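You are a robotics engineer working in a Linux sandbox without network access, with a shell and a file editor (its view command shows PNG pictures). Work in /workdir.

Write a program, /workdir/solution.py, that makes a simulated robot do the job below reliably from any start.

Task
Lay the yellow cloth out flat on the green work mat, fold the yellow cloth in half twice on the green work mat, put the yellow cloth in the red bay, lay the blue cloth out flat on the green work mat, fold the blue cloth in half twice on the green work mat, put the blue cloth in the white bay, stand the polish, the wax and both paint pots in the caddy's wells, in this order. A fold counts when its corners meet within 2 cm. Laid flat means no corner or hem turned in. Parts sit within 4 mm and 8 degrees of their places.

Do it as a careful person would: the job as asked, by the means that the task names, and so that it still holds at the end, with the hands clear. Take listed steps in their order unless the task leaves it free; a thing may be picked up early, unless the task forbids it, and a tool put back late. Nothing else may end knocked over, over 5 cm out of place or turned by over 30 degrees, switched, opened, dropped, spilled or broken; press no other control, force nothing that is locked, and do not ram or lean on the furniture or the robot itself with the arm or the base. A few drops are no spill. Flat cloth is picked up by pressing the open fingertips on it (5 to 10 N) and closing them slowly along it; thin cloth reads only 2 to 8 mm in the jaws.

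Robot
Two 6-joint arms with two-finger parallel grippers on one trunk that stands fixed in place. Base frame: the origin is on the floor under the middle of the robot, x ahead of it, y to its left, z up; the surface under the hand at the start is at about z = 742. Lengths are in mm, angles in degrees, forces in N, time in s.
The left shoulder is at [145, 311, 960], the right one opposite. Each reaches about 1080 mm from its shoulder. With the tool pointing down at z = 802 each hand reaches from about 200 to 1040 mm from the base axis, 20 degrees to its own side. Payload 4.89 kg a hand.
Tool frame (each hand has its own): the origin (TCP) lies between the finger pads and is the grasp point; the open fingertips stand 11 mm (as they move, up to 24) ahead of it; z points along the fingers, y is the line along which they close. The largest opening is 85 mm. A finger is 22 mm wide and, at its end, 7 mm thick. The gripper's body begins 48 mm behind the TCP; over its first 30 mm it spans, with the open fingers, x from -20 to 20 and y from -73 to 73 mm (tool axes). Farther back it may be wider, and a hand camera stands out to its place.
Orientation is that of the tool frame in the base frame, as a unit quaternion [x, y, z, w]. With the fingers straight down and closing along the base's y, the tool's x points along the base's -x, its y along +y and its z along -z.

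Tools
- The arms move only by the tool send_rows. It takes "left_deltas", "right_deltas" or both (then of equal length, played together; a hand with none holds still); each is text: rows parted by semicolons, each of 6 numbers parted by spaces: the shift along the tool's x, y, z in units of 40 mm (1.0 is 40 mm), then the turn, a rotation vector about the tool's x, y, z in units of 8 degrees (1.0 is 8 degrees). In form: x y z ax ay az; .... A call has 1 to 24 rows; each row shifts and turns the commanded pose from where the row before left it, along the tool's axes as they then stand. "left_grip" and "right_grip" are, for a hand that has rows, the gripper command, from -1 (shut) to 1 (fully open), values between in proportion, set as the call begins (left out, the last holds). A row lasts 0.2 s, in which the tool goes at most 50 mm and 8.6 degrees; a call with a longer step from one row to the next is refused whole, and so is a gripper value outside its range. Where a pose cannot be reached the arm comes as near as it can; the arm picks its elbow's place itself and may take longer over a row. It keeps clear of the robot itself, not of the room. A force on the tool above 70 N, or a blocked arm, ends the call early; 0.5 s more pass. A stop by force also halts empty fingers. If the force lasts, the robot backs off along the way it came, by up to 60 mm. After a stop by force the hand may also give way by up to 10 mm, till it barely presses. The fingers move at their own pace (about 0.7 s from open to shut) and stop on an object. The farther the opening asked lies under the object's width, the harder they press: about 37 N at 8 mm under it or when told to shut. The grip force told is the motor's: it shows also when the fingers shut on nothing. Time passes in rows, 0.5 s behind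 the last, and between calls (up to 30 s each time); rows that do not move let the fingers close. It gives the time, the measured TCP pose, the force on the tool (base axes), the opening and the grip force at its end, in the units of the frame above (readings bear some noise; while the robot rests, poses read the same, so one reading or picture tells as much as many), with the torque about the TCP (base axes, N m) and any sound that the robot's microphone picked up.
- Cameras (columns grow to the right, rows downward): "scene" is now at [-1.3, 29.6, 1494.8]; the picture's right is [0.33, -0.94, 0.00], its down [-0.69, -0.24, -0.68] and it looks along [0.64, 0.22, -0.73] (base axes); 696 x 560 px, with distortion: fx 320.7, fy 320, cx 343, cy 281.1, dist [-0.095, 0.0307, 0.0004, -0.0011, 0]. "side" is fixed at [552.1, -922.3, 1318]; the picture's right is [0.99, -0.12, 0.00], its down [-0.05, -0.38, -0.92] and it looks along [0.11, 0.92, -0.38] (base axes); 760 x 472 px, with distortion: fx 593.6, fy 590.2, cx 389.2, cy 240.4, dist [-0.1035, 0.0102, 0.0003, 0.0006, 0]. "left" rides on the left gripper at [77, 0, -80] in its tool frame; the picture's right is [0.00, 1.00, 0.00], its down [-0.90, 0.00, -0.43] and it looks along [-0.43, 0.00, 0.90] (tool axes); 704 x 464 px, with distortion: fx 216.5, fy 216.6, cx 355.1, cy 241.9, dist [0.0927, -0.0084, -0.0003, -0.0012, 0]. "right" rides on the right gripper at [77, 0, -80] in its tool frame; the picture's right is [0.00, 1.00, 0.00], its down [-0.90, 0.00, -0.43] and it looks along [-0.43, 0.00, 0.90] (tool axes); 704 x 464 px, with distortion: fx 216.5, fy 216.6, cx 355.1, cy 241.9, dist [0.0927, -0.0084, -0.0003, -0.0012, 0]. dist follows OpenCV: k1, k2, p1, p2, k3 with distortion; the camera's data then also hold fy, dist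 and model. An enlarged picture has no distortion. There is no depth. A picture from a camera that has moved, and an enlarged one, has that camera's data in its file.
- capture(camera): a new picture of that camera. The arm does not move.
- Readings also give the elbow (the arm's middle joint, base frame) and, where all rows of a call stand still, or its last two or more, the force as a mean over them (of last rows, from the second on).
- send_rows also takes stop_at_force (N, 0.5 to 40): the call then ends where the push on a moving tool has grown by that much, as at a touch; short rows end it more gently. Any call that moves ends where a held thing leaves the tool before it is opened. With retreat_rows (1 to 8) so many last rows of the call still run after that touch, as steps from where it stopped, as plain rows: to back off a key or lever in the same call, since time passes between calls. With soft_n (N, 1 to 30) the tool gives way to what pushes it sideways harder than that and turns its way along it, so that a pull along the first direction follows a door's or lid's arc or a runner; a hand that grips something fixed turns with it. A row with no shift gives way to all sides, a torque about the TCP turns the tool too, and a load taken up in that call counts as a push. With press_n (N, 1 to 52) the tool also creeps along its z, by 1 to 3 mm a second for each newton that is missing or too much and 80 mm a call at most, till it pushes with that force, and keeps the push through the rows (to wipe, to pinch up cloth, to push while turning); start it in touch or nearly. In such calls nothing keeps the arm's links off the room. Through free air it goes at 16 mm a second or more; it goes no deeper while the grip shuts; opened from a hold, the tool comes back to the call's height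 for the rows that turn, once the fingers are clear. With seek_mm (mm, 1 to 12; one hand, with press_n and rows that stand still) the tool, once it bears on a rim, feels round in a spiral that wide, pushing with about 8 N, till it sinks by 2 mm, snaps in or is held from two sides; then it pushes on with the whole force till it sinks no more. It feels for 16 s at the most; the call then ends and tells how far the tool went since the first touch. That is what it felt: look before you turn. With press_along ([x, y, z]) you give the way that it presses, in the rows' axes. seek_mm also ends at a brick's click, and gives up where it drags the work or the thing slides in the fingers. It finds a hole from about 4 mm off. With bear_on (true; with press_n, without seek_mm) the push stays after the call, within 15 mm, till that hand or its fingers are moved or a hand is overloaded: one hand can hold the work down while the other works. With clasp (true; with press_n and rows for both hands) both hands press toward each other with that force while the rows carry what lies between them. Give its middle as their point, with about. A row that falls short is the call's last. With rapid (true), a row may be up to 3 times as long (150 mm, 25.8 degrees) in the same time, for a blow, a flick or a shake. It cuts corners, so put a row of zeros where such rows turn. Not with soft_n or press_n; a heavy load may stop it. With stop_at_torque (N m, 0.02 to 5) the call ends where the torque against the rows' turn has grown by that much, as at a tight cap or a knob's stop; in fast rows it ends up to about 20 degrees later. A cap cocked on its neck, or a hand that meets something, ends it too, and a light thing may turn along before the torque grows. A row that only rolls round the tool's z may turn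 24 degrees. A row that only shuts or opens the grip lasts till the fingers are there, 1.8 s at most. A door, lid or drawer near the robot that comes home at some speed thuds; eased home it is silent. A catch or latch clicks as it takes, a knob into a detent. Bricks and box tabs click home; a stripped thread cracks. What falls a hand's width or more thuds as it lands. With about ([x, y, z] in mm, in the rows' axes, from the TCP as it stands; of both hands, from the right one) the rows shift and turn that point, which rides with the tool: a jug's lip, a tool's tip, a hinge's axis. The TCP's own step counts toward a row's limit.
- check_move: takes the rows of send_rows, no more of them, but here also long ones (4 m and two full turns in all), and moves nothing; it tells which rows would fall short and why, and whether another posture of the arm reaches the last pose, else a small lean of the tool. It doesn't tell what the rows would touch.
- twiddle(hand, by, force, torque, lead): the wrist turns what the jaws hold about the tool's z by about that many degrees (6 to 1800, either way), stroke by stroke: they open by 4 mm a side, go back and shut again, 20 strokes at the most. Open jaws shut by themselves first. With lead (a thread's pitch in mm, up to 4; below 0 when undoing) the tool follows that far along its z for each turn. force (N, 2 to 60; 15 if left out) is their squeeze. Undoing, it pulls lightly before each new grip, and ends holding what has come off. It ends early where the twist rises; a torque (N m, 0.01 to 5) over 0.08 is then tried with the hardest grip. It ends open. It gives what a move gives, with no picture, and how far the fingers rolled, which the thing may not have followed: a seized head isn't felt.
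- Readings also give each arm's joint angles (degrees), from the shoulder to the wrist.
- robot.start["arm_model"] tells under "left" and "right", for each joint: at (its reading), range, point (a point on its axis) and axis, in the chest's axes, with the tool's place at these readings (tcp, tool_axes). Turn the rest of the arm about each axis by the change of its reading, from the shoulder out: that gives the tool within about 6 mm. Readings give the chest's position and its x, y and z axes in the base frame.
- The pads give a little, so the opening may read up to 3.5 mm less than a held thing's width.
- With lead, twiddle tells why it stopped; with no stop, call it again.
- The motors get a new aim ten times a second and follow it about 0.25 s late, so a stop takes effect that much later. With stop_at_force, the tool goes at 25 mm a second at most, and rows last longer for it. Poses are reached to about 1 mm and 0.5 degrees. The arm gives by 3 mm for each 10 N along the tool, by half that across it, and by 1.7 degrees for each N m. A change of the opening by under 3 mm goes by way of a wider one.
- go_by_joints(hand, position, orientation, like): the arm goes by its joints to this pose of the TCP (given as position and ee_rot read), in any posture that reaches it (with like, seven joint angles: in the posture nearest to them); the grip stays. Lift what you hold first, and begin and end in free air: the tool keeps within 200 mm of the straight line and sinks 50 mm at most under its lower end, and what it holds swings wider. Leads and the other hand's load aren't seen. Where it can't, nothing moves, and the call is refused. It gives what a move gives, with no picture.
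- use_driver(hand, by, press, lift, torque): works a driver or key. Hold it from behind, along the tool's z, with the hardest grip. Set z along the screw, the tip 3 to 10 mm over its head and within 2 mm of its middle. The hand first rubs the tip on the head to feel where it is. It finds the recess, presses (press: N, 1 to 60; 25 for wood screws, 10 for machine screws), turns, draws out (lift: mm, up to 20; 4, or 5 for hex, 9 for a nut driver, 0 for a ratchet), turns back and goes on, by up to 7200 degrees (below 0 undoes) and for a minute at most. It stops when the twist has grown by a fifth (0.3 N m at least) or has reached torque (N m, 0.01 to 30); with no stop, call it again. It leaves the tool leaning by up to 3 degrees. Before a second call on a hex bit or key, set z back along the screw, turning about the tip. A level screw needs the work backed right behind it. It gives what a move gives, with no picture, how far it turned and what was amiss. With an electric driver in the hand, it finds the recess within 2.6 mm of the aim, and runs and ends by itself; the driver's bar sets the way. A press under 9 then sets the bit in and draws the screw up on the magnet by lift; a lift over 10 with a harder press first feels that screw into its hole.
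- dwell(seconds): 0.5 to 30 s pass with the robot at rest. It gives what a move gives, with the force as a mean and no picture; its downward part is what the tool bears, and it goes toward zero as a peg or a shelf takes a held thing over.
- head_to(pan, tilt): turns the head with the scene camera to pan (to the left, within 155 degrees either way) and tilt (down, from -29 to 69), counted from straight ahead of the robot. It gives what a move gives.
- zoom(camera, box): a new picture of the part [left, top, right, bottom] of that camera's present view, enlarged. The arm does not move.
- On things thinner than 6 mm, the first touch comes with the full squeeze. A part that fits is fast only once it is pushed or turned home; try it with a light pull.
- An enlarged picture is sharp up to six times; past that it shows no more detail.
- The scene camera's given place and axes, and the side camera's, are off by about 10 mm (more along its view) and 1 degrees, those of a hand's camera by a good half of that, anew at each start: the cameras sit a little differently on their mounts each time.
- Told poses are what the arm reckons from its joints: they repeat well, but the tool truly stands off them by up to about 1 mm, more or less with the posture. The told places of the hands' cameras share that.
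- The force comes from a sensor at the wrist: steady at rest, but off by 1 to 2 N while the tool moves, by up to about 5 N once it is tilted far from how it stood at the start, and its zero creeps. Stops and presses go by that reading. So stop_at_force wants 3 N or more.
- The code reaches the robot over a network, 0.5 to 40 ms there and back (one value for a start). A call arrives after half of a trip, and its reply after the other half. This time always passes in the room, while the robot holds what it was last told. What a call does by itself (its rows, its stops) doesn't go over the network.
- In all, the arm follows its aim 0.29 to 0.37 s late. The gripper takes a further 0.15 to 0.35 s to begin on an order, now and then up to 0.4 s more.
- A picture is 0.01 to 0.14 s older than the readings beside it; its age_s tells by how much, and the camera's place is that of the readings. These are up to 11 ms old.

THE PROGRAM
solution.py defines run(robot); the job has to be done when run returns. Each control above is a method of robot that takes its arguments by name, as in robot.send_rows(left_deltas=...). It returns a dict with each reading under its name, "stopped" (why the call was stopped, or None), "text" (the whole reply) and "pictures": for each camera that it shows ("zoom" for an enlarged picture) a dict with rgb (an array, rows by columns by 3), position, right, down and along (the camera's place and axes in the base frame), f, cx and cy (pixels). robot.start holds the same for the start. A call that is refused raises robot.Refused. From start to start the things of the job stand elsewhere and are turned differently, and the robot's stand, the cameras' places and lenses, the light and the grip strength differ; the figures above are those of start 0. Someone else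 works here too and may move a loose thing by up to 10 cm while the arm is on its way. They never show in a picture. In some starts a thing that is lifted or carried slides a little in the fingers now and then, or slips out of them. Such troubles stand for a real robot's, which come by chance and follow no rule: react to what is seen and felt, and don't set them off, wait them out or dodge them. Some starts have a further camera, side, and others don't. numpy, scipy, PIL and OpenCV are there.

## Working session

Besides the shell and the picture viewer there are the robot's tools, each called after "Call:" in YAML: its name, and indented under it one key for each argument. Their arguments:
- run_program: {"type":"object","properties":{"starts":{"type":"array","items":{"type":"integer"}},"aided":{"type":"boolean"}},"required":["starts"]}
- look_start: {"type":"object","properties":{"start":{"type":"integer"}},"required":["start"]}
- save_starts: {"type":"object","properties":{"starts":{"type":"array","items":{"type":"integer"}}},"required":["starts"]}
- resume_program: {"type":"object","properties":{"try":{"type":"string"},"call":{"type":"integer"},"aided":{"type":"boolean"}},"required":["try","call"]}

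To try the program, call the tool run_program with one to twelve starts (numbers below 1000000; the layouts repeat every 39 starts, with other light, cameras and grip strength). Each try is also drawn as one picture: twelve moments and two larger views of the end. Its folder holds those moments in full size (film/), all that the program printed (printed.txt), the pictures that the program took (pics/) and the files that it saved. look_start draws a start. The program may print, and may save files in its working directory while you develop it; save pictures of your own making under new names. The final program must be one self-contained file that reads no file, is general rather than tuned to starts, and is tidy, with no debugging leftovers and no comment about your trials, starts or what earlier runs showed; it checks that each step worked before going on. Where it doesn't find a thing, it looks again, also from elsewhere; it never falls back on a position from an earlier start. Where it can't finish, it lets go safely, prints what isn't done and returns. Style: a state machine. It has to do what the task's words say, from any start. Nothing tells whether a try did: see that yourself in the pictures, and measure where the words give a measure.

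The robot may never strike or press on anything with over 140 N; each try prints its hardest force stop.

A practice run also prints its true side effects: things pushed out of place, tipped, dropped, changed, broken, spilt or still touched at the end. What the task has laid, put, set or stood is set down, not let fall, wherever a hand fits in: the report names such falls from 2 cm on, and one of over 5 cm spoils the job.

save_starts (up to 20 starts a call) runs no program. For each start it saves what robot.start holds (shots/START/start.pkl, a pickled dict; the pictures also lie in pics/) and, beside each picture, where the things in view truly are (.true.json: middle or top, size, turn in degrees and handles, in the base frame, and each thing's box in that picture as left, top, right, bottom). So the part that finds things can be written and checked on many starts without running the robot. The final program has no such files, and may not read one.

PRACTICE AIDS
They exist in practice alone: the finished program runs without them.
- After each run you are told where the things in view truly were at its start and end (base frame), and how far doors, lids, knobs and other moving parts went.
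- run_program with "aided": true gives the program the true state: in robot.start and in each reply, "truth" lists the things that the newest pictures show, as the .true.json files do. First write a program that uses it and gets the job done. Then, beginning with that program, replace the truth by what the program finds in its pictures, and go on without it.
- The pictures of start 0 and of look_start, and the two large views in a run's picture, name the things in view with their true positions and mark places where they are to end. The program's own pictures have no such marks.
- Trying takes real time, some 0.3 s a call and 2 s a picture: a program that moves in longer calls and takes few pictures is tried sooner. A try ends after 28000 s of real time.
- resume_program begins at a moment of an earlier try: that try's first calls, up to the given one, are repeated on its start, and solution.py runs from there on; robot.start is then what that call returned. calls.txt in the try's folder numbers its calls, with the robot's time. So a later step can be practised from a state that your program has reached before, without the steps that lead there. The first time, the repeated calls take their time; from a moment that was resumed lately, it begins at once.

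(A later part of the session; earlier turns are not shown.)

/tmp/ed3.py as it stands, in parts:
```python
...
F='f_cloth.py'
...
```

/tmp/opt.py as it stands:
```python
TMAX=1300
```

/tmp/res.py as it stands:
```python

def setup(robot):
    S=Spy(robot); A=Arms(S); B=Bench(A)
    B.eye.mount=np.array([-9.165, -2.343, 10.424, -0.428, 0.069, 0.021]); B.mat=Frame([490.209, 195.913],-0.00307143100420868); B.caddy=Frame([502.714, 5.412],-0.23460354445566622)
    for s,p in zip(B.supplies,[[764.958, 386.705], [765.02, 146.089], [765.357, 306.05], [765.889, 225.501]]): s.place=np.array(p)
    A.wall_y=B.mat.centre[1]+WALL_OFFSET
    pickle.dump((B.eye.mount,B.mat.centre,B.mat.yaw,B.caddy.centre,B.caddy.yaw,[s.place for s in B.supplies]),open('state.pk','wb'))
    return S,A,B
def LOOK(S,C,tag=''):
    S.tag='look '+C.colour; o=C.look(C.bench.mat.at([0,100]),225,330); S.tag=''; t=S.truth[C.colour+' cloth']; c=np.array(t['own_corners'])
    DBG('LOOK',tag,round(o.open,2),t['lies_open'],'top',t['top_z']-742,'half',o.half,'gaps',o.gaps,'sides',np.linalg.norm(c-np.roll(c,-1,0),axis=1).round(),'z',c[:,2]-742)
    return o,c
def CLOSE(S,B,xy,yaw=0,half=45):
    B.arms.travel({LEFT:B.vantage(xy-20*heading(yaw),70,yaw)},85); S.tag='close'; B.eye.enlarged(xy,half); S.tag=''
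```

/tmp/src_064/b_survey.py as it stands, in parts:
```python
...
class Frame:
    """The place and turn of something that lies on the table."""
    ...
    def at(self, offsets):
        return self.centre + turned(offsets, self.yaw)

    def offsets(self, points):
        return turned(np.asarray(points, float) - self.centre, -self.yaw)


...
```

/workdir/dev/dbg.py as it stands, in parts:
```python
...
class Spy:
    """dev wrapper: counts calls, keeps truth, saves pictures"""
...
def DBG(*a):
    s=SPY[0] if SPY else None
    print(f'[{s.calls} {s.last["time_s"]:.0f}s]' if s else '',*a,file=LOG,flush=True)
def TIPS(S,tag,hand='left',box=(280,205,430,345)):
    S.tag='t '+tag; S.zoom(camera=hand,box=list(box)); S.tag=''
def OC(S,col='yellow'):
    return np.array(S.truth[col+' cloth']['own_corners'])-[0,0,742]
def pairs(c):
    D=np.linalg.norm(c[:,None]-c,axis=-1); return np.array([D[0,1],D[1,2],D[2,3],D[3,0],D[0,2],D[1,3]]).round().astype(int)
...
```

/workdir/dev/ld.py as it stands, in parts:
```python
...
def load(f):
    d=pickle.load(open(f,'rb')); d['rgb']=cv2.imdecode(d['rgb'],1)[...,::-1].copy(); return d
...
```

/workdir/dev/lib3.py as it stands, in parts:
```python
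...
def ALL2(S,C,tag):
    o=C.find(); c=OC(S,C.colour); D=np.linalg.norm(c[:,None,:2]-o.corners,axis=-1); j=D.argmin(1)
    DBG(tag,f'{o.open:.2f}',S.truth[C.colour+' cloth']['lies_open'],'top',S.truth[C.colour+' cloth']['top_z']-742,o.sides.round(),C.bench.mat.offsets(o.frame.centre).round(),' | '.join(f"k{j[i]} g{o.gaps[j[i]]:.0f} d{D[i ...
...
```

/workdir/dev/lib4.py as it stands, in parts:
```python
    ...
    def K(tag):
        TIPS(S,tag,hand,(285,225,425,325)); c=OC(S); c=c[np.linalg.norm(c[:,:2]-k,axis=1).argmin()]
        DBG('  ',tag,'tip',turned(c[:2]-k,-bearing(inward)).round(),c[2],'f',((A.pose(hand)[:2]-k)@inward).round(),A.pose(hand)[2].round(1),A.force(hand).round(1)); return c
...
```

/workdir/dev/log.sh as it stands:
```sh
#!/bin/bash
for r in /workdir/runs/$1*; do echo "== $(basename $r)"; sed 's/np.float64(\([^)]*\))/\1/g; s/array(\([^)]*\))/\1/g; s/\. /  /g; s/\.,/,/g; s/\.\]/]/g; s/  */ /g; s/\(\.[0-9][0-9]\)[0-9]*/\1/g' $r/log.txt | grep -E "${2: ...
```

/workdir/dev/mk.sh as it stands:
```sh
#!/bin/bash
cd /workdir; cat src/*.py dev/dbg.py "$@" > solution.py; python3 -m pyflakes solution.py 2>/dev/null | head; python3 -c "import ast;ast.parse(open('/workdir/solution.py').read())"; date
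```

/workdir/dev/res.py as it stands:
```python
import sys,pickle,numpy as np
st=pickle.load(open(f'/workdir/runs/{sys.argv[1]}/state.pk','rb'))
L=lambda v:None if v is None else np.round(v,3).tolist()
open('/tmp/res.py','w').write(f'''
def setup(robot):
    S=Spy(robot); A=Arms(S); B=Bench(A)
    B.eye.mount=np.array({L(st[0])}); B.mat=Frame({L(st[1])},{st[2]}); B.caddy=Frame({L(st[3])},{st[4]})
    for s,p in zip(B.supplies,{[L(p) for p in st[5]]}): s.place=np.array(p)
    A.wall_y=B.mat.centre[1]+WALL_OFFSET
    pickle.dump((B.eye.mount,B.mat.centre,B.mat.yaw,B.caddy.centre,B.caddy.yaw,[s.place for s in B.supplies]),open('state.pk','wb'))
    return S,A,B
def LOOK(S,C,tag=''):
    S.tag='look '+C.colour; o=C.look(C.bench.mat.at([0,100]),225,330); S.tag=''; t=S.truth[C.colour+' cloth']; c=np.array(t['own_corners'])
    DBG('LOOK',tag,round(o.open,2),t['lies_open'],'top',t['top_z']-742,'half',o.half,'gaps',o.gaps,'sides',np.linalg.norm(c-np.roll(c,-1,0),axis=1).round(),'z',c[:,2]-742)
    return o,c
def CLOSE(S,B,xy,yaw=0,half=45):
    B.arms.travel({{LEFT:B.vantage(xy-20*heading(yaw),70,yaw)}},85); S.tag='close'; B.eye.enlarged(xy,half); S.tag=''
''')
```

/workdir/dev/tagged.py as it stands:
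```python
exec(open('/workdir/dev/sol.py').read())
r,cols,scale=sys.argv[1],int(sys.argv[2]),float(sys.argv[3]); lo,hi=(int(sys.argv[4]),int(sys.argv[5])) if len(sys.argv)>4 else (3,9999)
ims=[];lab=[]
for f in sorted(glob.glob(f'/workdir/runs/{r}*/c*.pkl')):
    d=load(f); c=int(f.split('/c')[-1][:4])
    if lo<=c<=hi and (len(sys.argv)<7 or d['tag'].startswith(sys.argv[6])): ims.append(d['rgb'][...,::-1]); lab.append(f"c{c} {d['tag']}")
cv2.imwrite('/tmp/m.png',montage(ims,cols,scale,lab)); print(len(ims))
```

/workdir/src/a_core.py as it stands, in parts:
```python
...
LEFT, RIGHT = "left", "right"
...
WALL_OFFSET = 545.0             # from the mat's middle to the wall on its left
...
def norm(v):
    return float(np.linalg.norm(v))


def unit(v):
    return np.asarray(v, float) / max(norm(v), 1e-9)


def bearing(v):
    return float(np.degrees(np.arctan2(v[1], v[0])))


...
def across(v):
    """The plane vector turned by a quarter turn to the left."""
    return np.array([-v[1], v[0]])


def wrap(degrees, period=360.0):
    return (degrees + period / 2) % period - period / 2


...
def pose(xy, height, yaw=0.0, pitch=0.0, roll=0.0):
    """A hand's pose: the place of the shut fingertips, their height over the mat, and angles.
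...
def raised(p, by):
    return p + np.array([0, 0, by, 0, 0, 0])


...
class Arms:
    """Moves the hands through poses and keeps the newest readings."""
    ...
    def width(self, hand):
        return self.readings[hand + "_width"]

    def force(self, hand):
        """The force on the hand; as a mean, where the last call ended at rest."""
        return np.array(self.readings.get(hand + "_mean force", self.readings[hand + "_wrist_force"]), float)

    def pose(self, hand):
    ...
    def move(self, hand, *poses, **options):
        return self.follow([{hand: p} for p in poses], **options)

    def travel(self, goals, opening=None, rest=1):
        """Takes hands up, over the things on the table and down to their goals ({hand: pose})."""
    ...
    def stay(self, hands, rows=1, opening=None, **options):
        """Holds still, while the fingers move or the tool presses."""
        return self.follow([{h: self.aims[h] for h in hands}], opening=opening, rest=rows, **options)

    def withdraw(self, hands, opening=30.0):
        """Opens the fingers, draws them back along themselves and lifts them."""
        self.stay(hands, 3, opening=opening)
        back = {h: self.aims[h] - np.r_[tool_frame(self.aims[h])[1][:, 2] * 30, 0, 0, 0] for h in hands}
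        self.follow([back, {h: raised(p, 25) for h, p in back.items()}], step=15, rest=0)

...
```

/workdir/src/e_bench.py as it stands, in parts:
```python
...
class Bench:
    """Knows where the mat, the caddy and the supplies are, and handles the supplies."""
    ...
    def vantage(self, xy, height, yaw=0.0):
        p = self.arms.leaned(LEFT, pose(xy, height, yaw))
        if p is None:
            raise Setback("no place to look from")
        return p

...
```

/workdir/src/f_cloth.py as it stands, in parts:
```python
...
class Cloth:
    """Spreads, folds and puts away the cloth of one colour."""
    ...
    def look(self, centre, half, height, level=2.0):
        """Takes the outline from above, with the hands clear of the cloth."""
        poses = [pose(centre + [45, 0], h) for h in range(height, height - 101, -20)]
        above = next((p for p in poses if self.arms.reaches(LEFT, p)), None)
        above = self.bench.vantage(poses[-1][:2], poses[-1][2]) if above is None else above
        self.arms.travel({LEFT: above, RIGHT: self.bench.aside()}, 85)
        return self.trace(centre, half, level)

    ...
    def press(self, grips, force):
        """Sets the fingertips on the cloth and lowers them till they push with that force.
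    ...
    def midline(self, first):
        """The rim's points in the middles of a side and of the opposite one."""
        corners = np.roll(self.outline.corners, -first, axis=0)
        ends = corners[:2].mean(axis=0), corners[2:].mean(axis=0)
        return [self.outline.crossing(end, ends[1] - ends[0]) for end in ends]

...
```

View /tmp/m.png

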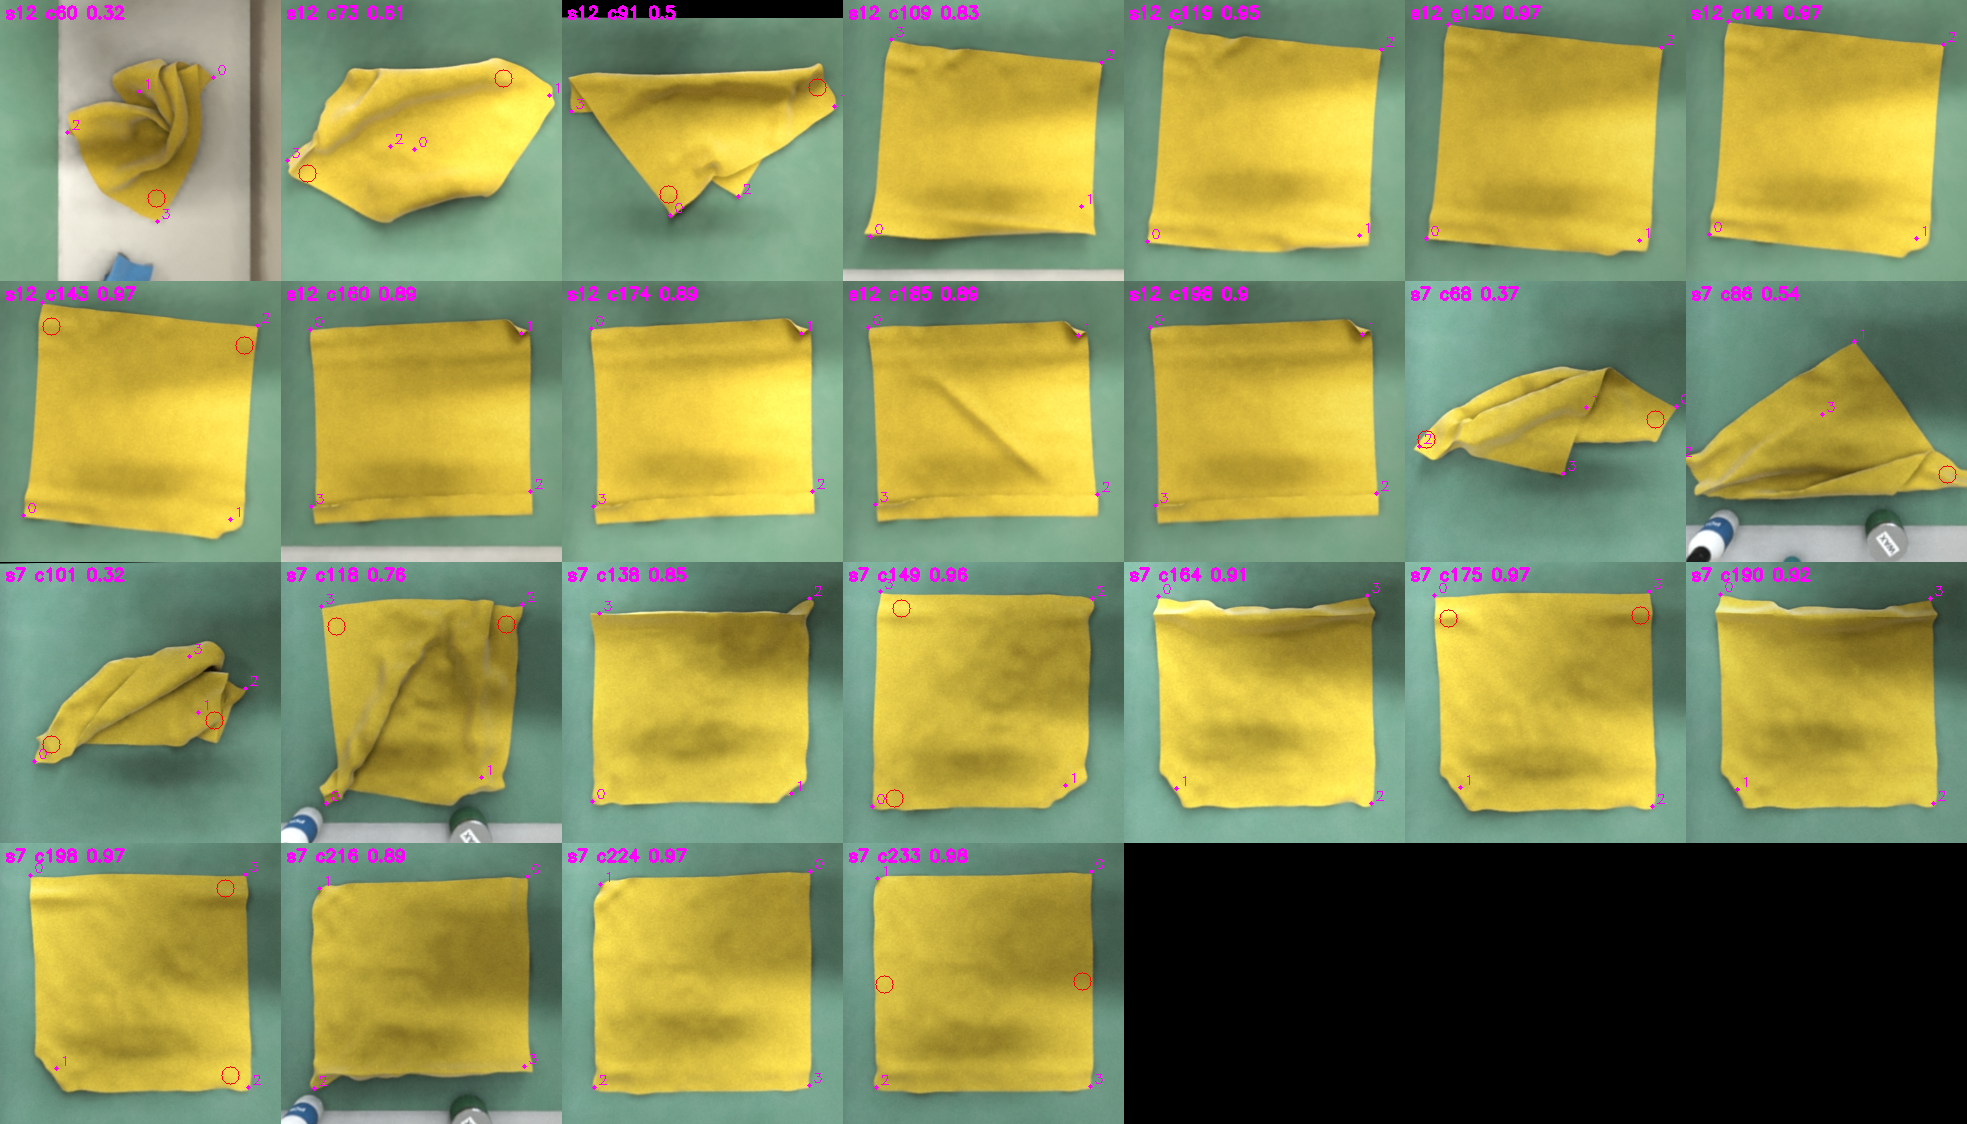

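```bash
cd /workdir; cat dev/lib4.py | head -30; cat > dev/res2.py <<'E'
import sys,pickle,numpy as np
# res2.py run ... : setup() picks the saved state whose mat is nearest to the true one
L=lambda v:None if v is None else np.round(v,3).tolist()
S=[]
for r in sys.argv[1:]:
    st=pickle.load(open(f'/workdir/runs/{r}/state.pk','rb')); S.append((r,L(st[0]),L(st[1]),st[2],L(st[3]),st[4],[L(p) for p in st[5]]))
open('/tmp/res.py','w').write(f'''
STATES={S}
def setup(robot):
    S=Spy(robot); A=Arms(S); B=Bench(A); m=np.array(S.truth['green work mat']['top'][:2])
    st=min(STATES,key=lambda s:norm(m-s[2])); S.run=st[0]; st=st[1:]
    B.eye.mount=np.array(st[0]); B.mat=Frame(st[1],st[2]); B.caddy=Frame(st[3],st[4])
    for s,p in zip(B.supplies,st[5]): s.place=None if p is None else np.array(p)
    A.wall_y=B.mat.centre[1]+WALL_OFFSET
    pickle.dump((B.eye.mount,B.mat.centre,B.mat.yaw,B.caddy.centre,B.caddy.yaw,[s.place for s in B.supplies]),open('state.pk','wb'))
    return S,A,B
''')
E
cat > dev/e42.py <<'E'
def G(S,C,hand,edge,inward,depth=22,op=30,drop=2.6,force=5,ops=(25,20,15,10,0),note=lambda t:0):
    A=C.arms; yaw=bearing(inward)-90; sg=1
    if hand==LEFT and abs(wrap(yaw))>100: yaw=wrap(yaw+180); sg=-1
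    def stance(o):
        sin=drop/(max(o,8)+7)
        return pose(edge+(depth-max(o,5)/2)*inward, sin*(max(o,5)/2+7), wrap(yaw),0,sg*np.degrees(np.arcsin(sin)))
    A.travel(({LEFT:C.bench.vantage(C.bench.mat.at([-40,230]),200)} if hand==RIGHT else {})|{hand:raised(stance(op),25)},op,rest=0)
    C.press({hand:stance(op)},force); note('down')
    lift=A.aims[hand][2]-stance(op)[2]
    for o in ops:
        with suppress(Slipped): A.move(hand,raised(stance(o),lift),opening=o,rest=0)
        note(f'o{o}')
def run(robot):
    S,A,B=setup(robot); C=Cloth(B,'yellow'); C.centre=np.array(S.truth['yellow cloth']['centre'][:2]); K=B.caddy
    if S.run.endswith('37'):
        def note(t):
            TIPS(S,t,RIGHT,(290,230,420,330)); c=OC(S); DBG(t,A.width(RIGHT),A.force(RIGHT),pairs(c).max(),S.truth['yellow cloth']['top_z']-742,np.c_[K.offsets(c[:,:2]),c[:,2]].round().astype(int).tolist())
        o=C.look(C.centre,130,200,6); inward=across(unit(o.corners[1]-o.corners[0]))
        G(S,C,RIGHT,C.midline(0)[0],inward,note=note)
        g=A.aims[RIGHT]; A.move(RIGHT,pose(g[:2]-10*inward,25,g[3],0,30),step=10); note('up')
        A.move(RIGHT,pose(g[:2]-35*inward,25,g[3],0,30),step=10); note('drag')
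        A.move(RIGHT,pose(g[:2]-40*inward,19,g[3],0,28),step=10); A.stay([RIGHT],3,opening=22); note('open'); A.withdraw([RIGHT],22); note('off')
        o=C.look(C.centre-40*inward,130,200,6); DBG(o.sides,o.gaps)
    else:
        o=ALL2(S,C,'start'); i=o.gaps.argmax(); k=o.corners[i]; inward=unit(o.frame.centre-k); F=Frame(k,bearing(inward))
        def note(t):
            TIPS(S,t,LEFT,(290,230,420,330)); c=OC(S)[1]; DBG(t,A.width(LEFT),A.force(LEFT),F.offsets(c[:2]).round(),c[2],S.truth['yellow cloth']['top_z']-742)
        G(S,C,LEFT,k+o.gaps[i]*inward,inward,depth=20,op=28,drop=1.5,ops=(22,17,12,7,0),note=note)
        g=A.aims[LEFT]; A.move(LEFT,raised(g,10),step=5); note('up'); A.stay([LEFT],3,opening=45); note('open'); A.move(LEFT,raised(g,35),step=10); note('off')
        ALL2(S,C,'end')
E
python3 dev/res2.py 073_start37 073_start12; dev/mk.sh /tmp/res.py dev/lib3.py dev/e42.py
```

```text
def EAR(S,C,tag,near):
    A=C.arms
    o=C.look(near,190,280); c=OC(S,C.colour); D=np.linalg.norm(c[:,None,:2]-o.corners,axis=-1); j=D.argmin(0)
    i=int(D.min(0).argmax()); k=o.corners[i]; inward=unit(o.frame.centre-k)
    DBG(tag,f'{o.open:.2f}',S.truth[C.colour+' cloth']['lies_open'],o.gaps.round(),'worst',i,'own',j[i],turned(c[j[i],:2]-k,45-bearing(inward)).round(),c[j[i],2],pairs(c))
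    A.travel({LEFT:C.bench.vantage(k+20*inward+[45,0],50)},85); S.tag='t '+tag; C.bench.eye.enlarged(k+20*inward,36); S.tag=''
    return o,i,k,inward
def cure(C,kind,o,i,k,inward):
    A=C.arms; gap=o.gaps[i]; hand,helper=HANDS if i>1 else HANDS[::-1]
    Y=lambda a:wrap(bearing(inward)+a+45*OUTWARD[hand],180)-45*OUTWARD[hand]
    if hand==RIGHT: A.travel({LEFT:C.bench.vantage(C.bench.mat.at([-40,260]),200)})
    def hold(at,f):
        p=shifted(abreast(240)[helper],at); p=(A.pitched(helper,[p,raised(p,40)]) or [p])[0]
        A.travel({helper:raised(p,40)},0); C.press({helper:p},f)
    if kind in('press','twist'):
        p=pose(k+(gap+6)*inward,0,Y(90)); A.travel({hand:raised(p,12)},0)
        A.move(hand,raised(p,-12),step=2,stop_at_force=20 if kind=='press' else 3); DBG('    F',A.force(hand),A.pose(hand)[2]); q=A.aims[hand]
        if kind=='twist': A.move(hand,q+[0,0,0,40,0,0],q-[0,0,0,40,0,0],q)
        A.move(hand,raised(q,30),step=10)
    elif kind[:5]=='pinch':
        a=float(kind[5:]); p=pose(k+(gap+8+10*abs(np.sin(np.radians(a))))*inward,0,Y(a))
        try: C.pinch({hand:p}); A.move(hand,raised(p,18),step=6)
        except Setback as e: DBG('   ',e)
        C.let_go([hand])
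    elif kind[:6]=='stroke':
        a=float(kind[6:]); d=turned(inward,a); m=k+(gap+8)*inward
        hold(m+(215 if a else 270)*d,6)
        p=pose(m+35*d,0,Y(a+90)); A.travel({hand:raised(p,30)},0); C.press({hand:p},2.5); z=A.pose(hand)[2]+1.2
        A.move(hand,raised(p,z),pose(m-25*d,z,p[3]),step=5); DBG('    F',A.force(hand))
        A.move(hand,pose(m+10*d,z+6,p[3]),pose(m+25*d,30,p[3]),step=6); A.move(helper,raised(A.aims[helper],30),step=10)
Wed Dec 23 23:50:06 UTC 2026
```

Call:
resume_program:
  try: "073_start37"
  call: 177
  aided: true

```text
start 37: the program ran to its end; ended at 397 s after 33 calls; force stops 0; side effects: none; picture: runs/074_start37/film.png
truly, at the start (base frame, mm): yellow cloth middle [639.0, 594.0, 757.0], its own corners [[575.0, 661.0, 747.0], [609.0, 599.0, 741.0], [660.0, 501.0, 741.0], [755.0, 628.0, 743.0]], 28% lying open; green work mat top [740.0, 145.0, 742.0], turned -90.0 degrees; red bay top [639.0, -47.0, 746.0], turned -90.0 degrees; blue cloth middle [923.0, 562.0, 753.0], its own corners [[826.0, 562.0, 743.0], [902.0, 516.0, 741.0], [1060.0, 533.0, 741.0], [887.0, 657.0, 742.0]], 37% lying open; white bay top [867.0, -47.0, 746.0], turned -90.0 degrees; polish bottle middle [870.0, 92.0, 786.0], turned -151.0 degrees; wax tin middle [733.0, 246.0, 760.0], turned 44.0 degrees; paint pot middle [937.0, 285.0, 762.0], turned 143.0 degrees; paint pot middle [696.0, 413.0, 762.0], turned 68.0 degrees; polishing caddy middle [753.0, -47.0, 752.0], turned -90.0 degrees; instruction sheet middle [635.0, -300.0, 750.0], its own corners [[523.0, -238.0, 750.0], [538.0, -385.0, 750.0], [747.0, -363.0, 750.0], [732.0, -216.0, 750.0]], 100% lying open
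truly, at the end (base frame, mm): yellow cloth middle [765.0, 172.0, 746.0], its own corners [[826.0, 226.0, 743.0], [827.0, 233.0, 743.0], [829.0, 231.0, 744.0], [828.0, 222.0, 743.0]], 25% lying open; green work mat top [740.0, 145.0, 742.0], turned -90.0 degrees; red bay top [639.0, -47.0, 746.0], turned -90.0 degrees; blue cloth middle [923.0, 562.0, 753.0], its own corners [[826.0, 562.0, 743.0], [902.0, 516.0, 741.0], [1060.0, 533.0, 741.0], [887.0, 657.0, 742.0]], 37% lying open; white bay top [867.0, -47.0, 746.0], turned -90.0 degrees; polish bottle middle [1015.0, 254.0, 784.0], turned -151.0 degrees; wax tin middle [995.0, 175.0, 758.0], turned 44.0 degrees; paint pot middle [1016.0, 334.0, 760.0], turned 143.0 degrees; paint pot middle [965.0, 95.0, 762.0], turned 69.0 degrees; instruction sheet middle [635.0, -300.0, 750.0], its own corners [[523.0, -238.0, 750.0], [538.0, -385.0, 750.0], [747.0, -363.0, 750.0], [732.0, -216.0, 750.0]], 100% lying open; polishing caddy middle [753.0, -47.0, 752.0], turned -90.0 degrees
```

Call:
resume_program:
  try: "073_start12"
  call: 143
  aided: true

```text
start 12: the program ran to its end; ended at 301 s after 31 calls; force stops 0; side effects: none; picture: runs/075_start12/film.png
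truly, at the start (base frame, mm): yellow cloth middle [425.0, 711.0, 754.0], its own corners [[379.0, 789.0, 741.0], [395.0, 702.0, 741.0], [444.0, 616.0, 741.0], [548.0, 722.0, 744.0]], 32% lying open; green work mat top [490.0, 295.0, 742.0], turned -90.0 degrees; red bay top [389.0, 103.0, 746.0], turned -90.0 degrees; blue cloth middle [694.0, 679.0, 755.0], its own corners [[597.0, 716.0, 749.0], [680.0, 655.0, 741.0], [820.0, 611.0, 741.0], [679.0, 782.0, 745.0]], 38% lying open; white bay top [617.0, 103.0, 746.0], turned -90.0 degrees; polish bottle middle [427.0, 443.0, 786.0], turned 62.0 degrees; wax tin middle [425.0, 355.0, 760.0], turned 136.0 degrees; paint pot middle [649.0, 417.0, 762.0], turned -49.0 degrees; paint pot middle [522.0, 295.0, 762.0], turned -166.0 degrees; polishing caddy middle [503.0, 103.0, 752.0], turned -90.0 degrees; instruction sheet middle [385.0, -150.0, 750.0], its own corners [[273.0, -87.0, 750.0], [288.0, -235.0, 750.0], [497.0, -213.0, 750.0], [482.0, -66.0, 750.0]], 100% lying open
truly, at the end (base frame, mm): yellow cloth middle [534.0, 377.0, 743.0], its own corners [[643.0, 239.0, 746.0], [646.0, 474.0, 743.0], [420.0, 513.0, 743.0], [396.0, 261.0, 743.0]], 97% lying open; green work mat top [490.0, 295.0, 742.0], turned -90.0 degrees; red bay top [389.0, 103.0, 746.0], turned -90.0 degrees; blue cloth middle [694.0, 679.0, 755.0], its own corners [[597.0, 716.0, 749.0], [680.0, 655.0, 741.0], [820.0, 611.0, 741.0], [679.0, 782.0, 745.0]], 38% lying open; white bay top [617.0, 103.0, 746.0], turned -90.0 degrees; polish bottle middle [765.0, 485.0, 784.0], turned 63.0 degrees; wax tin middle [765.0, 244.0, 758.0], turned 135.0 degrees; paint pot middle [766.0, 404.0, 760.0], turned -49.0 degrees; paint pot middle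 [766.0, 325.0, 760.0], turned -166.0 degrees; instruction sheet middle [385.0, -150.0, 750.0], its own corners [[273.0, -87.0, 750.0], [288.0, -235.0, 750.0], [497.0, -213.0, 750.0], [482.0, -66.0, 750.0]], 100% lying open; parts scale tare button middle [579.0, -305.0, 769.0], slid to -0.0 (shut 0.0, open 2.0); polishing caddy middle [503.0, 103.0, 752.0], turned -90.0 degrees; parts scale middle [665.0, -250.0, 759.0], turned -90.0 degrees; art brush middle [650.0, -392.0, 755.0], turned -1.0 degrees; art brush middle [665.0, -420.0, 755.0], turned 2.0 degrees
truly, parts that move: parts scale tare button slides from 0 (shut) to 2 (open) mm: -0 at the start, -0 to -0 on the way, -0 at the end
```

```bash
cd /workdir; ls -la --time-style=full-iso runs/07[45]*/log.txt runs/07[45]*/state.pk; dev/log.sh 07[45]; python3 dev/tagged.py '07[45]' 5 0.55 3 999 't '
```

```text
-rw-r--r-- 1 agent agent 1058 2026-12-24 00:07:01.254636744 +0000 runs/074_start37/log.txt
-rw-r--r-- 1 agent agent  497 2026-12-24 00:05:25.768525188 +0000 runs/074_start37/state.pk
-rw-r--r-- 1 agent agent  718 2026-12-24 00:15:48.922613047 +0000 runs/075_start12/log.txt
-rw-r--r-- 1 agent agent  497 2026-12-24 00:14:50.039929785 +0000 runs/075_start12/state.pk
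== 074_start37
[11 377s] down 30.5 [0.1 0.3 4 ] 16 20.0 [[77, 304, 1], [78, 315, 1], [79, 316, 1], [79, 300, 1]]
[13 379s] o25 26.0 [-0.3 -1.9 5.3] 15 20.0 [[77, 304, 1], [78, 315, 1], [79, 315, 1], [79, 300, 1]]
[15 380s] o20 20.4 [-0.5 -2.9 5.1] 15 20.0 [[77, 304, 1], [79, 315, 1], [79, 315, 1], [79, 300, 1]]
[17 382s] o15 8.1 [ 0.3 -0.6 5 ] 15 18.0 [[78, 305, 1], [79, 316, 1], [80, 314, 1], [80, 301, 1]]
[19 384s] o10 10.1 [ 0.5 -1.6 7 ] 14 18.0 [[78, 307, 1], [79, 317, 1], [80, 316, 2], [80, 303, 1]]
[21 385s] o0 2.8 [ 0.5 -1.4 5.5] 15 21.0 [[79, 308, 1], [80, 319, 1], [81, 317, 1], [80, 304, 1]]
[23 387s] up 2.5 [ 1.1 1.3 -0.8] 11 36.0 [[77, 299, 1], [78, 306, 2], [79, 304, 2], [78, 295, 1]]
[25 388s] drag 2.5 [ 1 1.4 -1.2] 10 37.0 [[74, 274, 1], [75, 281, 2], [77, 280, 2], [75, 271, 1]]
[28 391s] open 22.4 [ 1 1.2 -1.2] 11 19.0 [[73, 272, 1], [74, 279, 2], [76, 278, 2], [75, 268, 1]]
[31 394s] off 22.4 [ 0.9 0.7 -1.4] 11 16.0 [[73, 272, 1], [74, 279, 1], [76, 277, 2], [75, 268, 1]]
[33 397s] [129.4 132.8 128.5 129.1] [1.5 2.7 5.3 6.5]
== 075_start12
[3 271s] start 1.03 0.97 top 7.0 [253 258 254 258] [42 79] k1 g0 d3 z5 | k2 g16 d29 z1 | k3 g0 d1 z1 | k0 g5 d4 z1
[13 285s] down 27.9 [-1.1 0.9 6.3] [29 -6] 1.0 7.0
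[15 287s] o22 22.4 [1.9 2.4 6.3] [28 -5] 1.0 7.0
[17 289s] o17 17.7 [-1.1 -0.3 5.5] [32 -1] 1.0 9.0
[19 290s] o12 11.9 [0.2 2.3 6.5] [32 -1] 1.0 10.0
[21 292s] o7 7.5 [2 2.4 5.3] [35 0] 0.0 11.0
[23 293s] o0 2.0 [0.4 1.4 6.1] [35 0] 0.0 11.0
[25 294s] up 2.0 [ 0.4 0.7 -1 ] [38 1] 3.0 16.0
[27 296s] open 44.9 [ 0.4 0.8 -1 ] [33 -2] 1.0 10.0
[29 298s] off 44.9 [-0.3 -0.3 -0.4] [33 -2] 1.0 10.0
[31 301s] end 1.02 0.97 top 10.0 [249 262 257 257] [46 82] k1 g1 d3 z4 | k2 g26 d41 z1 | k3 g0 d1 z1 | k0 g4 d4 z1
19
```

View /tmp/m.png

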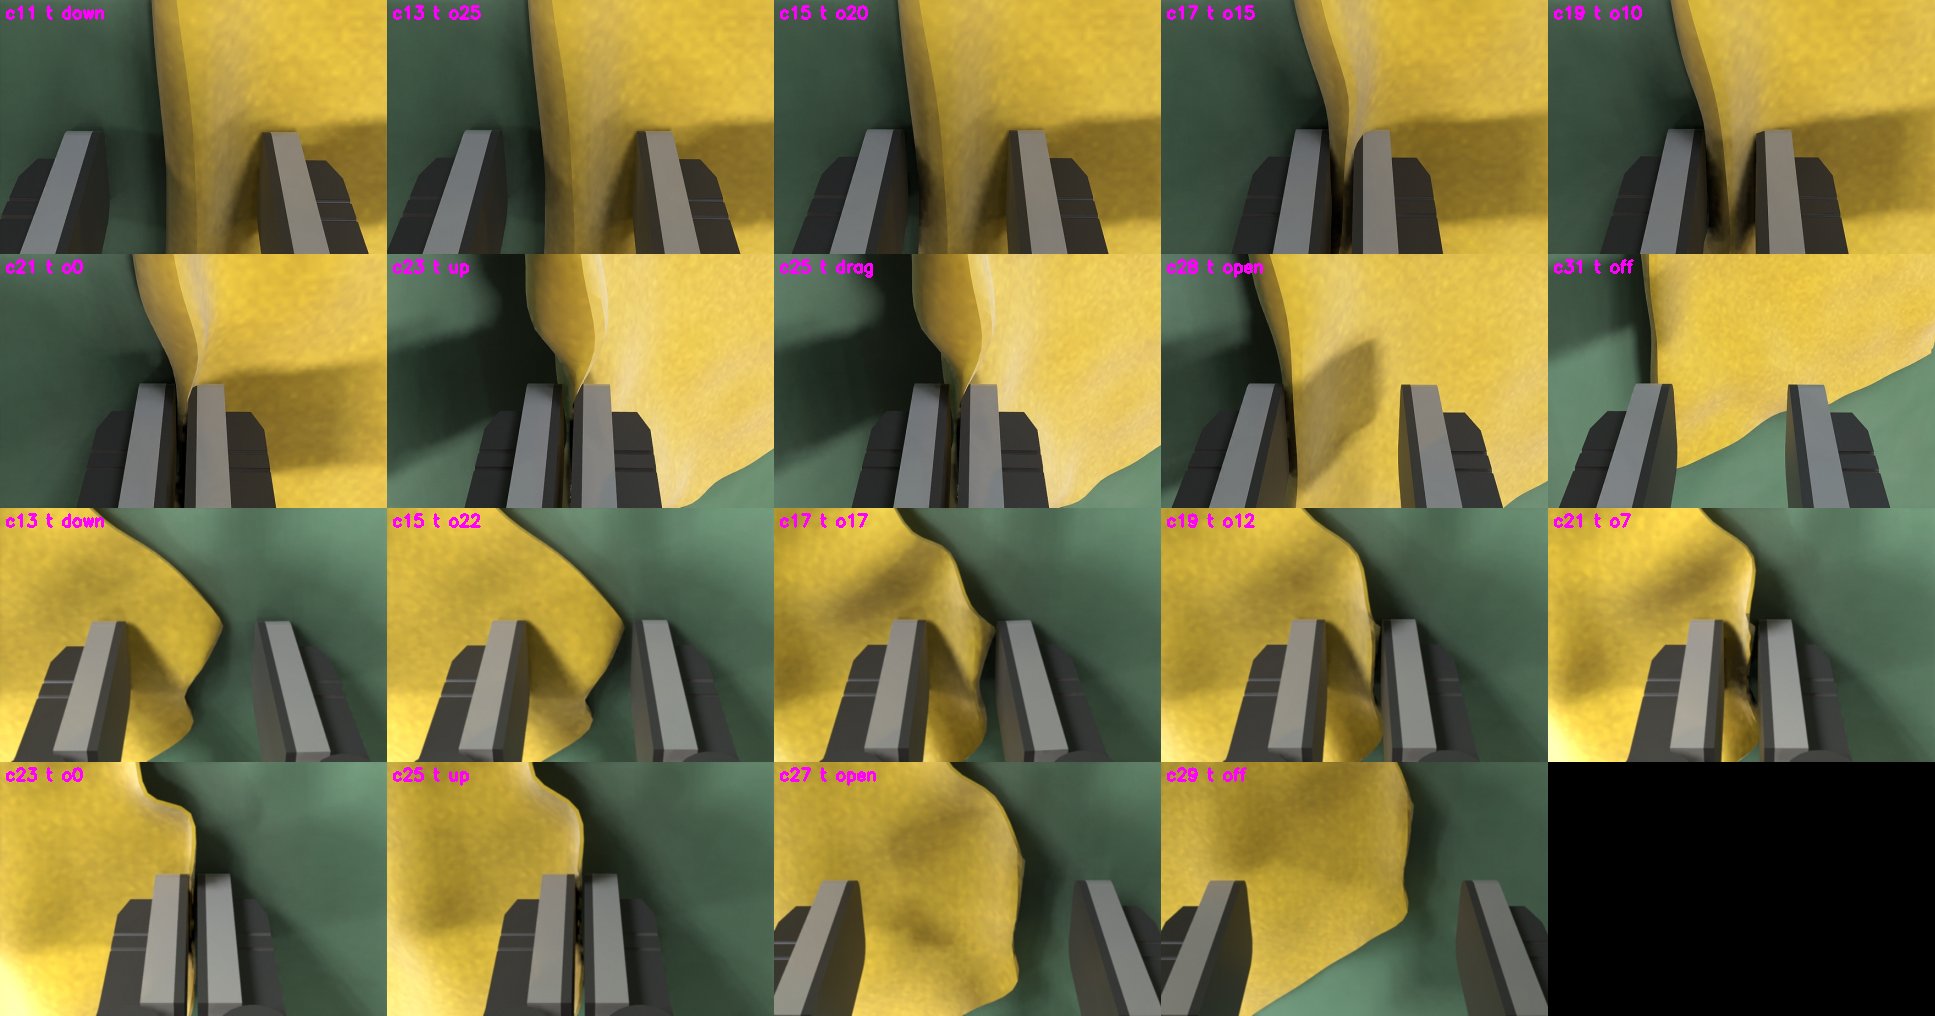

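```bash
cd /workdir; grep -E "^(19[0-4]) " runs/073_start37/trace.txt | cut -c1-210; grep -E "^(38[3-7]) " runs/073_start7/trace.txt | cut -c1-210; grep -E "^(19[4-9]|20[0-4]) " runs/073_start5/trace.txt | cut -c1-210; sed -n '183,192p' runs/073_start37/calls.txt | cut -c1-200;  dev/log.sh 073 'shut' 200 | grep -o "[0-9.]*)" | tr -d ')' | sort -n | awk '{h[int($1)]++} END{for(k in h) print k,h[k]}' | sort -n | tr '\n' ';'; dev/log.sh 073 TEXT 200 | head -20
```

```text
190 385.6 r 1 [0.  1.9 0.6] {'right_grip': -1.0} -> [766.  160.    1.3] F [0.7, -2.8, 8.4] m - w 8.1 
191 391.3 r 24 [  36.  -136.4 -144.5] {} -> [611.3  32.6  45.5] F [2.3, 1.4, -1.1] m - w 2.8 
192 395.2 r 16 [ -42.8 -121.4  -48.4] {} -> [ 638.4 -105.5   16. ] F [1.2, 1.4, -0.8] m - w 2.8 
193 397.1 r 3 [0. 0. 0.] {'right_grip': -0.48235294117647054} -> [ 638.4 -105.5   16.1] F [1.0, 0.9, -1.1] m -0.78 w 21.6 
194 398.8 r 5 [  0.   11.7 -52.1] {} -> [ 637.8 -119.7   67.5] F [0.8, 0.9, -1.2] m - w 21.6 
383 804.2 r 1 [0.  1.9 0.6] {'right_grip': -1.0} -> [556.2 106.1   1.7] F [-1.1, -4.5, 9.5] m - w 9.9 
384 809.8 r 24 [ -10.7 -126.8 -135.5] {} -> [620.9 -58.9  45.4] F [-0.5, 0.0, 0.3] m - w 9.9 
385 812.7 r 11 [  4.  -97.6 -31.7] {} -> [ 618.7 -157.1   15.2] F [0.0, 0.7, 0.5] m - w 9.9 
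386 814.3 r 3 [0. 0. 0.] {'right_grip': -0.48235294117647054} -> [ 618.7 -157.1   15.2] F [0.0, 0.6, 0.6] m 0.56 w 22.1 
387 815.7 r 4 [  0.   11.7 -52.1] {} -> [ 618.4 -171.4   67.1] F [0.0, 0.0, 0.3] m - w 22.1 
194 397.4 r 4 [ 0.  -0.1  1.4] {} -> [563.8 252.6   0.4] F [-0.1, 0.2, 4.3] m 4.09 w 30.0 
195 398.9 r 4 [ 0.  -0.   0.5] {} -> [563.8 252.6   0.4] F [-0.2, 0.3, 4.5] m 4.3 w 30.0 
196 400.4 r 4 [ 0.  -0.   0.5] {} -> [563.8 252.6   0.4] F [-0.2, -0.2, 5.2] m 5.03 w 30.0 
197 401.9 r 1 [0.  2.2 0.1] {'right_grip': -0.4117647058823529} -> [564.2 254.3   0.7] F [-0.8, -1.3, 6.6] m - w 25.5 
198 403.5 r 1 [0.  2.1 0.2] {'right_grip': -0.5294117647058824} -> [564.5 255.6   0.8] F [-0.5, -3.5, 7.2] m - w 20.7 
199 405.4 r 1 [0.  2.  0.2] {'right_grip': -0.6470588235294117} -> [564.6 259.    1.3] F [0.0, -0.4, 1.9] m - w 14.8 stopped in row 1 (right hand): the held thing left the tool;
200 407.0 r 1 [1.5 0.7 4.6] {'right_grip': -0.7647058823529411} -> [564.1 259.8   1.1] F [0.0, -3.2, 8.9] m - w 10.9 
201 408.6 r 1 [0.  1.9 0.6] {'right_grip': -1.0} -> [564.5 261.9   0.6] F [-1.2, -3.1, 11.0] m - w 3.6 
202 414.1 r 24 [  42.4 -133.5 -143.3] {} -> [408.1 138.2  45.6] F [1.3, 0.1, 0.5] m - w 2.8 
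203 418.1 r 17 [ -49.  -126.3  -51.8] {} -> [438.3  -8.4  15.3] F [0.9, 0.5, 1.0] m - w 2.8 
204 419.8 r 3 [0. 0. 0.] {'right_grip': -0.48235294117647054} -> [438.3  -8.3  15.3] F [0.8, 0.6, 0.9] m 1.17 w 21.6 
183 374.4 s send_rows
184 375.9 s send_rows
185 377.4 s send_rows
186 378.9 s send_rows
187 380.9 s send_rows
188 382.5 s send_rows
189 384.1 s send_rows
190 385.6 s send_rows
191 391.3 s send_rows
192 395.2 s send_rows
0 6;1 16;2 185;3 25;4 7;5 2;6 4;7 1;== 073_start1
== 073_start12
== 073_start22
== 073_start37
== 073_start5
[199 405s] TEXT ['stopped in row 1 (right hand): the held thing left the tool; the commanded pose is now the measured one']
== 073_start7
[278 579s] TEXT ['stopped in row 1 (right hand): the held thing left the tool; the commanded pose is now the measured one']
[466 1000s] TEXT ['stopped in row 1 (left hand): the force on the tool passed its limit at 70 N (the readings are from after the stop); the commanded pose is now the measured one']
[502 1075s] TEXT ['stopped in row 1 (left hand): the force on the tool passed its limit at 70 N (the readings are from after the stop); the commanded pose is now the measured one']
```

```bash
cd /workdir; cat > dev/e43.py <<'E'
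def run(robot):
    S,A,B=setup(robot); C=Cloth(B,'yellow'); C.centre=np.array(S.truth['yellow cloth']['centre'][:2]); K=B.caddy
    def note(t):
        TIPS(S,t,RIGHT,(290,230,420,330)); c=OC(S); DBG(t,A.width(RIGHT),A.readings['right_grip_force'],A.force(RIGHT),pairs(c).max(),S.truth['yellow cloth']['top_z']-742,np.c_[K.offsets(c[:,:2]),c[:,2]].round().astype(int).tolist())
    for depth,op,force in VAR:
        o=C.look(C.centre,130,200,6); DBG('--',depth,op,force,o.sides,o.gaps); inward=across(unit(o.corners[1]-o.corners[0])); edge=C.midline(0)[0]
        g=pose(edge+(depth-op/2)*inward,1.3,bearing(inward)-90,0,np.degrees(2.6/(op+7)))
        A.travel({LEFT:B.vantage(B.mat.at([-40,230]),200),RIGHT:raised(g,25)},op,rest=0)
        C.press({RIGHT:g},force); A.stay([RIGHT],opening=0); note('shut')
        g=A.aims[RIGHT]; A.move(RIGHT,pose(g[:2]-8*inward,25,g[3],0,30),pose(g[:2]-20*inward,40,g[3],0,30),pose(g[:2]-24*inward,19,g[3],0,28),step=10); note('drag')
        A.withdraw([RIGHT],22); C.centre=C.centre-15*inward
    o=C.look(C.centre,130,200,6); DBG(o.sides,o.gaps)
E
echo "VAR=[(20,27,5),(20,27,5),(16,22,5),(26,32,5),(20,27,3),(20,27,8)]" > /tmp/opt.py; dev/mk.sh /tmp/res.py dev/lib3.py dev/e43.py /tmp/opt.py
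```

```text
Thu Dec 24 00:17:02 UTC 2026
```

Call:
resume_program:
  try: "073_start37"
  call: 177
  aided: true

```text
start 37: the program crashed; ended at 451 s after 57 calls; force stops 1, the hardest at 70 N; side effects: pk caddy is still touched; picture: runs/076_start37/film.png
truly, at the start (base frame, mm): yellow cloth middle [639.0, 594.0, 757.0], its own corners [[575.0, 661.0, 747.0], [609.0, 599.0, 741.0], [660.0, 501.0, 741.0], [755.0, 628.0, 743.0]], 28% lying open; green work mat top [740.0, 145.0, 742.0], turned -90.0 degrees; red bay top [639.0, -47.0, 746.0], turned -90.0 degrees; blue cloth middle [923.0, 562.0, 753.0], its own corners [[826.0, 562.0, 743.0], [902.0, 516.0, 741.0], [1060.0, 533.0, 741.0], [887.0, 657.0, 742.0]], 37% lying open; white bay top [867.0, -47.0, 746.0], turned -90.0 degrees; polish bottle middle [870.0, 92.0, 786.0], turned -151.0 degrees; wax tin middle [733.0, 246.0, 760.0], turned 44.0 degrees; paint pot middle [937.0, 285.0, 762.0], turned 143.0 degrees; paint pot middle [696.0, 413.0, 762.0], turned 68.0 degrees; polishing caddy middle [753.0, -47.0, 752.0], turned -90.0 degrees; instruction sheet middle [635.0, -300.0, 750.0], its own corners [[523.0, -238.0, 750.0], [538.0, -385.0, 750.0], [747.0, -363.0, 750.0], [732.0, -216.0, 750.0]], 100% lying open
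truly, at the end (base frame, mm): yellow cloth middle [762.0, 102.0, 746.0], its own corners [[821.0, 159.0, 743.0], [822.0, 162.0, 744.0], [824.0, 161.0, 744.0], [823.0, 156.0, 743.0]], 24% lying open; green work mat top [740.0, 145.0, 742.0], turned -90.0 degrees; red bay top [639.0, -42.0, 746.0], turned -91.0 degrees; blue cloth middle [923.0, 562.0, 753.0], its own corners [[826.0, 562.0, 743.0], [902.0, 516.0, 741.0], [1060.0, 533.0, 741.0], [887.0, 657.0, 742.0]], 37% lying open; white bay top [867.0, -44.0, 746.0], turned -91.0 degrees; polish bottle middle [1015.0, 254.0, 784.0], turned -151.0 degrees; wax tin middle [995.0, 175.0, 758.0], turned 44.0 degrees; paint pot middle [1016.0, 334.0, 760.0], turned 143.0 degrees; paint pot middle [965.0, 95.0, 762.0], turned 69.0 degrees; polishing caddy middle [753.0, -43.0, 752.0], turned -91.0 degrees; instruction sheet middle [635.0, -300.0, 750.0], its own corners [[523.0, -238.0, 750.0], [538.0, -385.0, 750.0], [747.0, -363.0, 750.0], [732.0, -216.0, 750.0]], 100% lying open
Traceback (most recent call last):
  File "solution.py", line 1679, in run
    C.press({RIGHT:g},force); A.stay([RIGHT],opening=0); note('shut')
                              ~~~~~~^^^^^^^^^^^^^^^^^^^
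  File "solution.py", line 223, in stay
    return self.follow([{h: self.aims[h] for h in hands}], opening=opening, rest=rows, **options)
           ~~~~~~~~~~~^^^^^^^^^^^^^^^^^^^^^^^^^^^^^^^^^^^^^^^^^^^^^^^^^^^^^^^^^^^^^^^^^^^^^^^^^^^
  File "solution.py", line 205, in follow
    raise (Slipped if "left the tool" in why else Setback)(why)
<run_path>.Setback: stopped in row 1 (right hand): the force on the tool passed its limit at 70 N (the readings are from after the stop); the commanded pose is now the measured one
```

```bash
cd /workdir; dev/log.sh 076; python3 dev/tagged.py 076 7 0.39 3 999
```

```text
== 076_start37
[3 364s] -- 20 27 5 [133.5 132.9 126.1 129.1] [1.8 2.4 4.2 4.2]
[11 377s] shut 2.5 34.5 [ 0.1 -0.5 5.4] 11 21.0 [[78, 298, 1], [78, 306, 1], [79, 304, 2], [79, 295, 1]]
[13 380s] drag 2.5 34.9 [ 1 0.6 -1 ] 10 31.0 [[74, 272, 1], [74, 279, 2], [76, 278, 2], [75, 269, 1]]
[17 387s] -- 20 27 5 [128.4 131 126.7 129.3] [1.4 1.8 3.8 5.2]
[27 403s] shut 2.8 34.8 [-0.1 -0.7 5.9] 8 21.0 [[73, 267, 1], [74, 272, 2], [75, 270, 2], [75, 264, 1]]
[29 406s] drag 2.5 35.2 [ 1 1.1 -0.8] 8 29.0 [[66, 242, 1], [67, 246, 2], [69, 245, 2], [68, 238, 1]]
[33 412s] -- 16 22 5 [127 129.4 128.9 126.9] [0.9 0 3.4 5.3]
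[42 427s] shut 2.8 34.6 [0.2 0.5 5.2] 5 18.0 [[67, 235, 1], [68, 237, 2], [70, 236, 2], [69, 232, 1]]
[44 429s] drag 2.5 34.9 [-0.1 0.9 3.3] 6 31.0 [[68, 204, 1], [69, 207, 2], [71, 205, 3], [70, 201, 1]]
[48 436s] -- 26 32 5 [130.1 126.6 129 126.9] [1.3 0 4.3 5.3]
[50 441s] SHORT right [758.3 45.1 12.3 -1.1 0 3.8] [ 0.8 0 7.8 -0.3 0.1 -0.5]
[54 447s] SHORT right [759.5 45.2 12.8 -1.5 0.3 2.9] [ 0 -0.6 7 -0.1 0.3 -0.1]
[55 448s] SHORT right [759.5 45.2 11.1 -1.5 0.3 2.9] [ 0 -0.8 8.6 -0.1 0.3 -0.2]
[56 450s] SHORT right [759.5 45.2 10.3 -1.5 0.3 2.9] [-0.1 -1.2 9 -0.1 0.5 -0.3]
[57 451s] TEXT ['stopped in row 1 (right hand): the force on the tool passed its limit at 70 N (the readings are from after the stop); the commanded pose is now the measured one']
10
```

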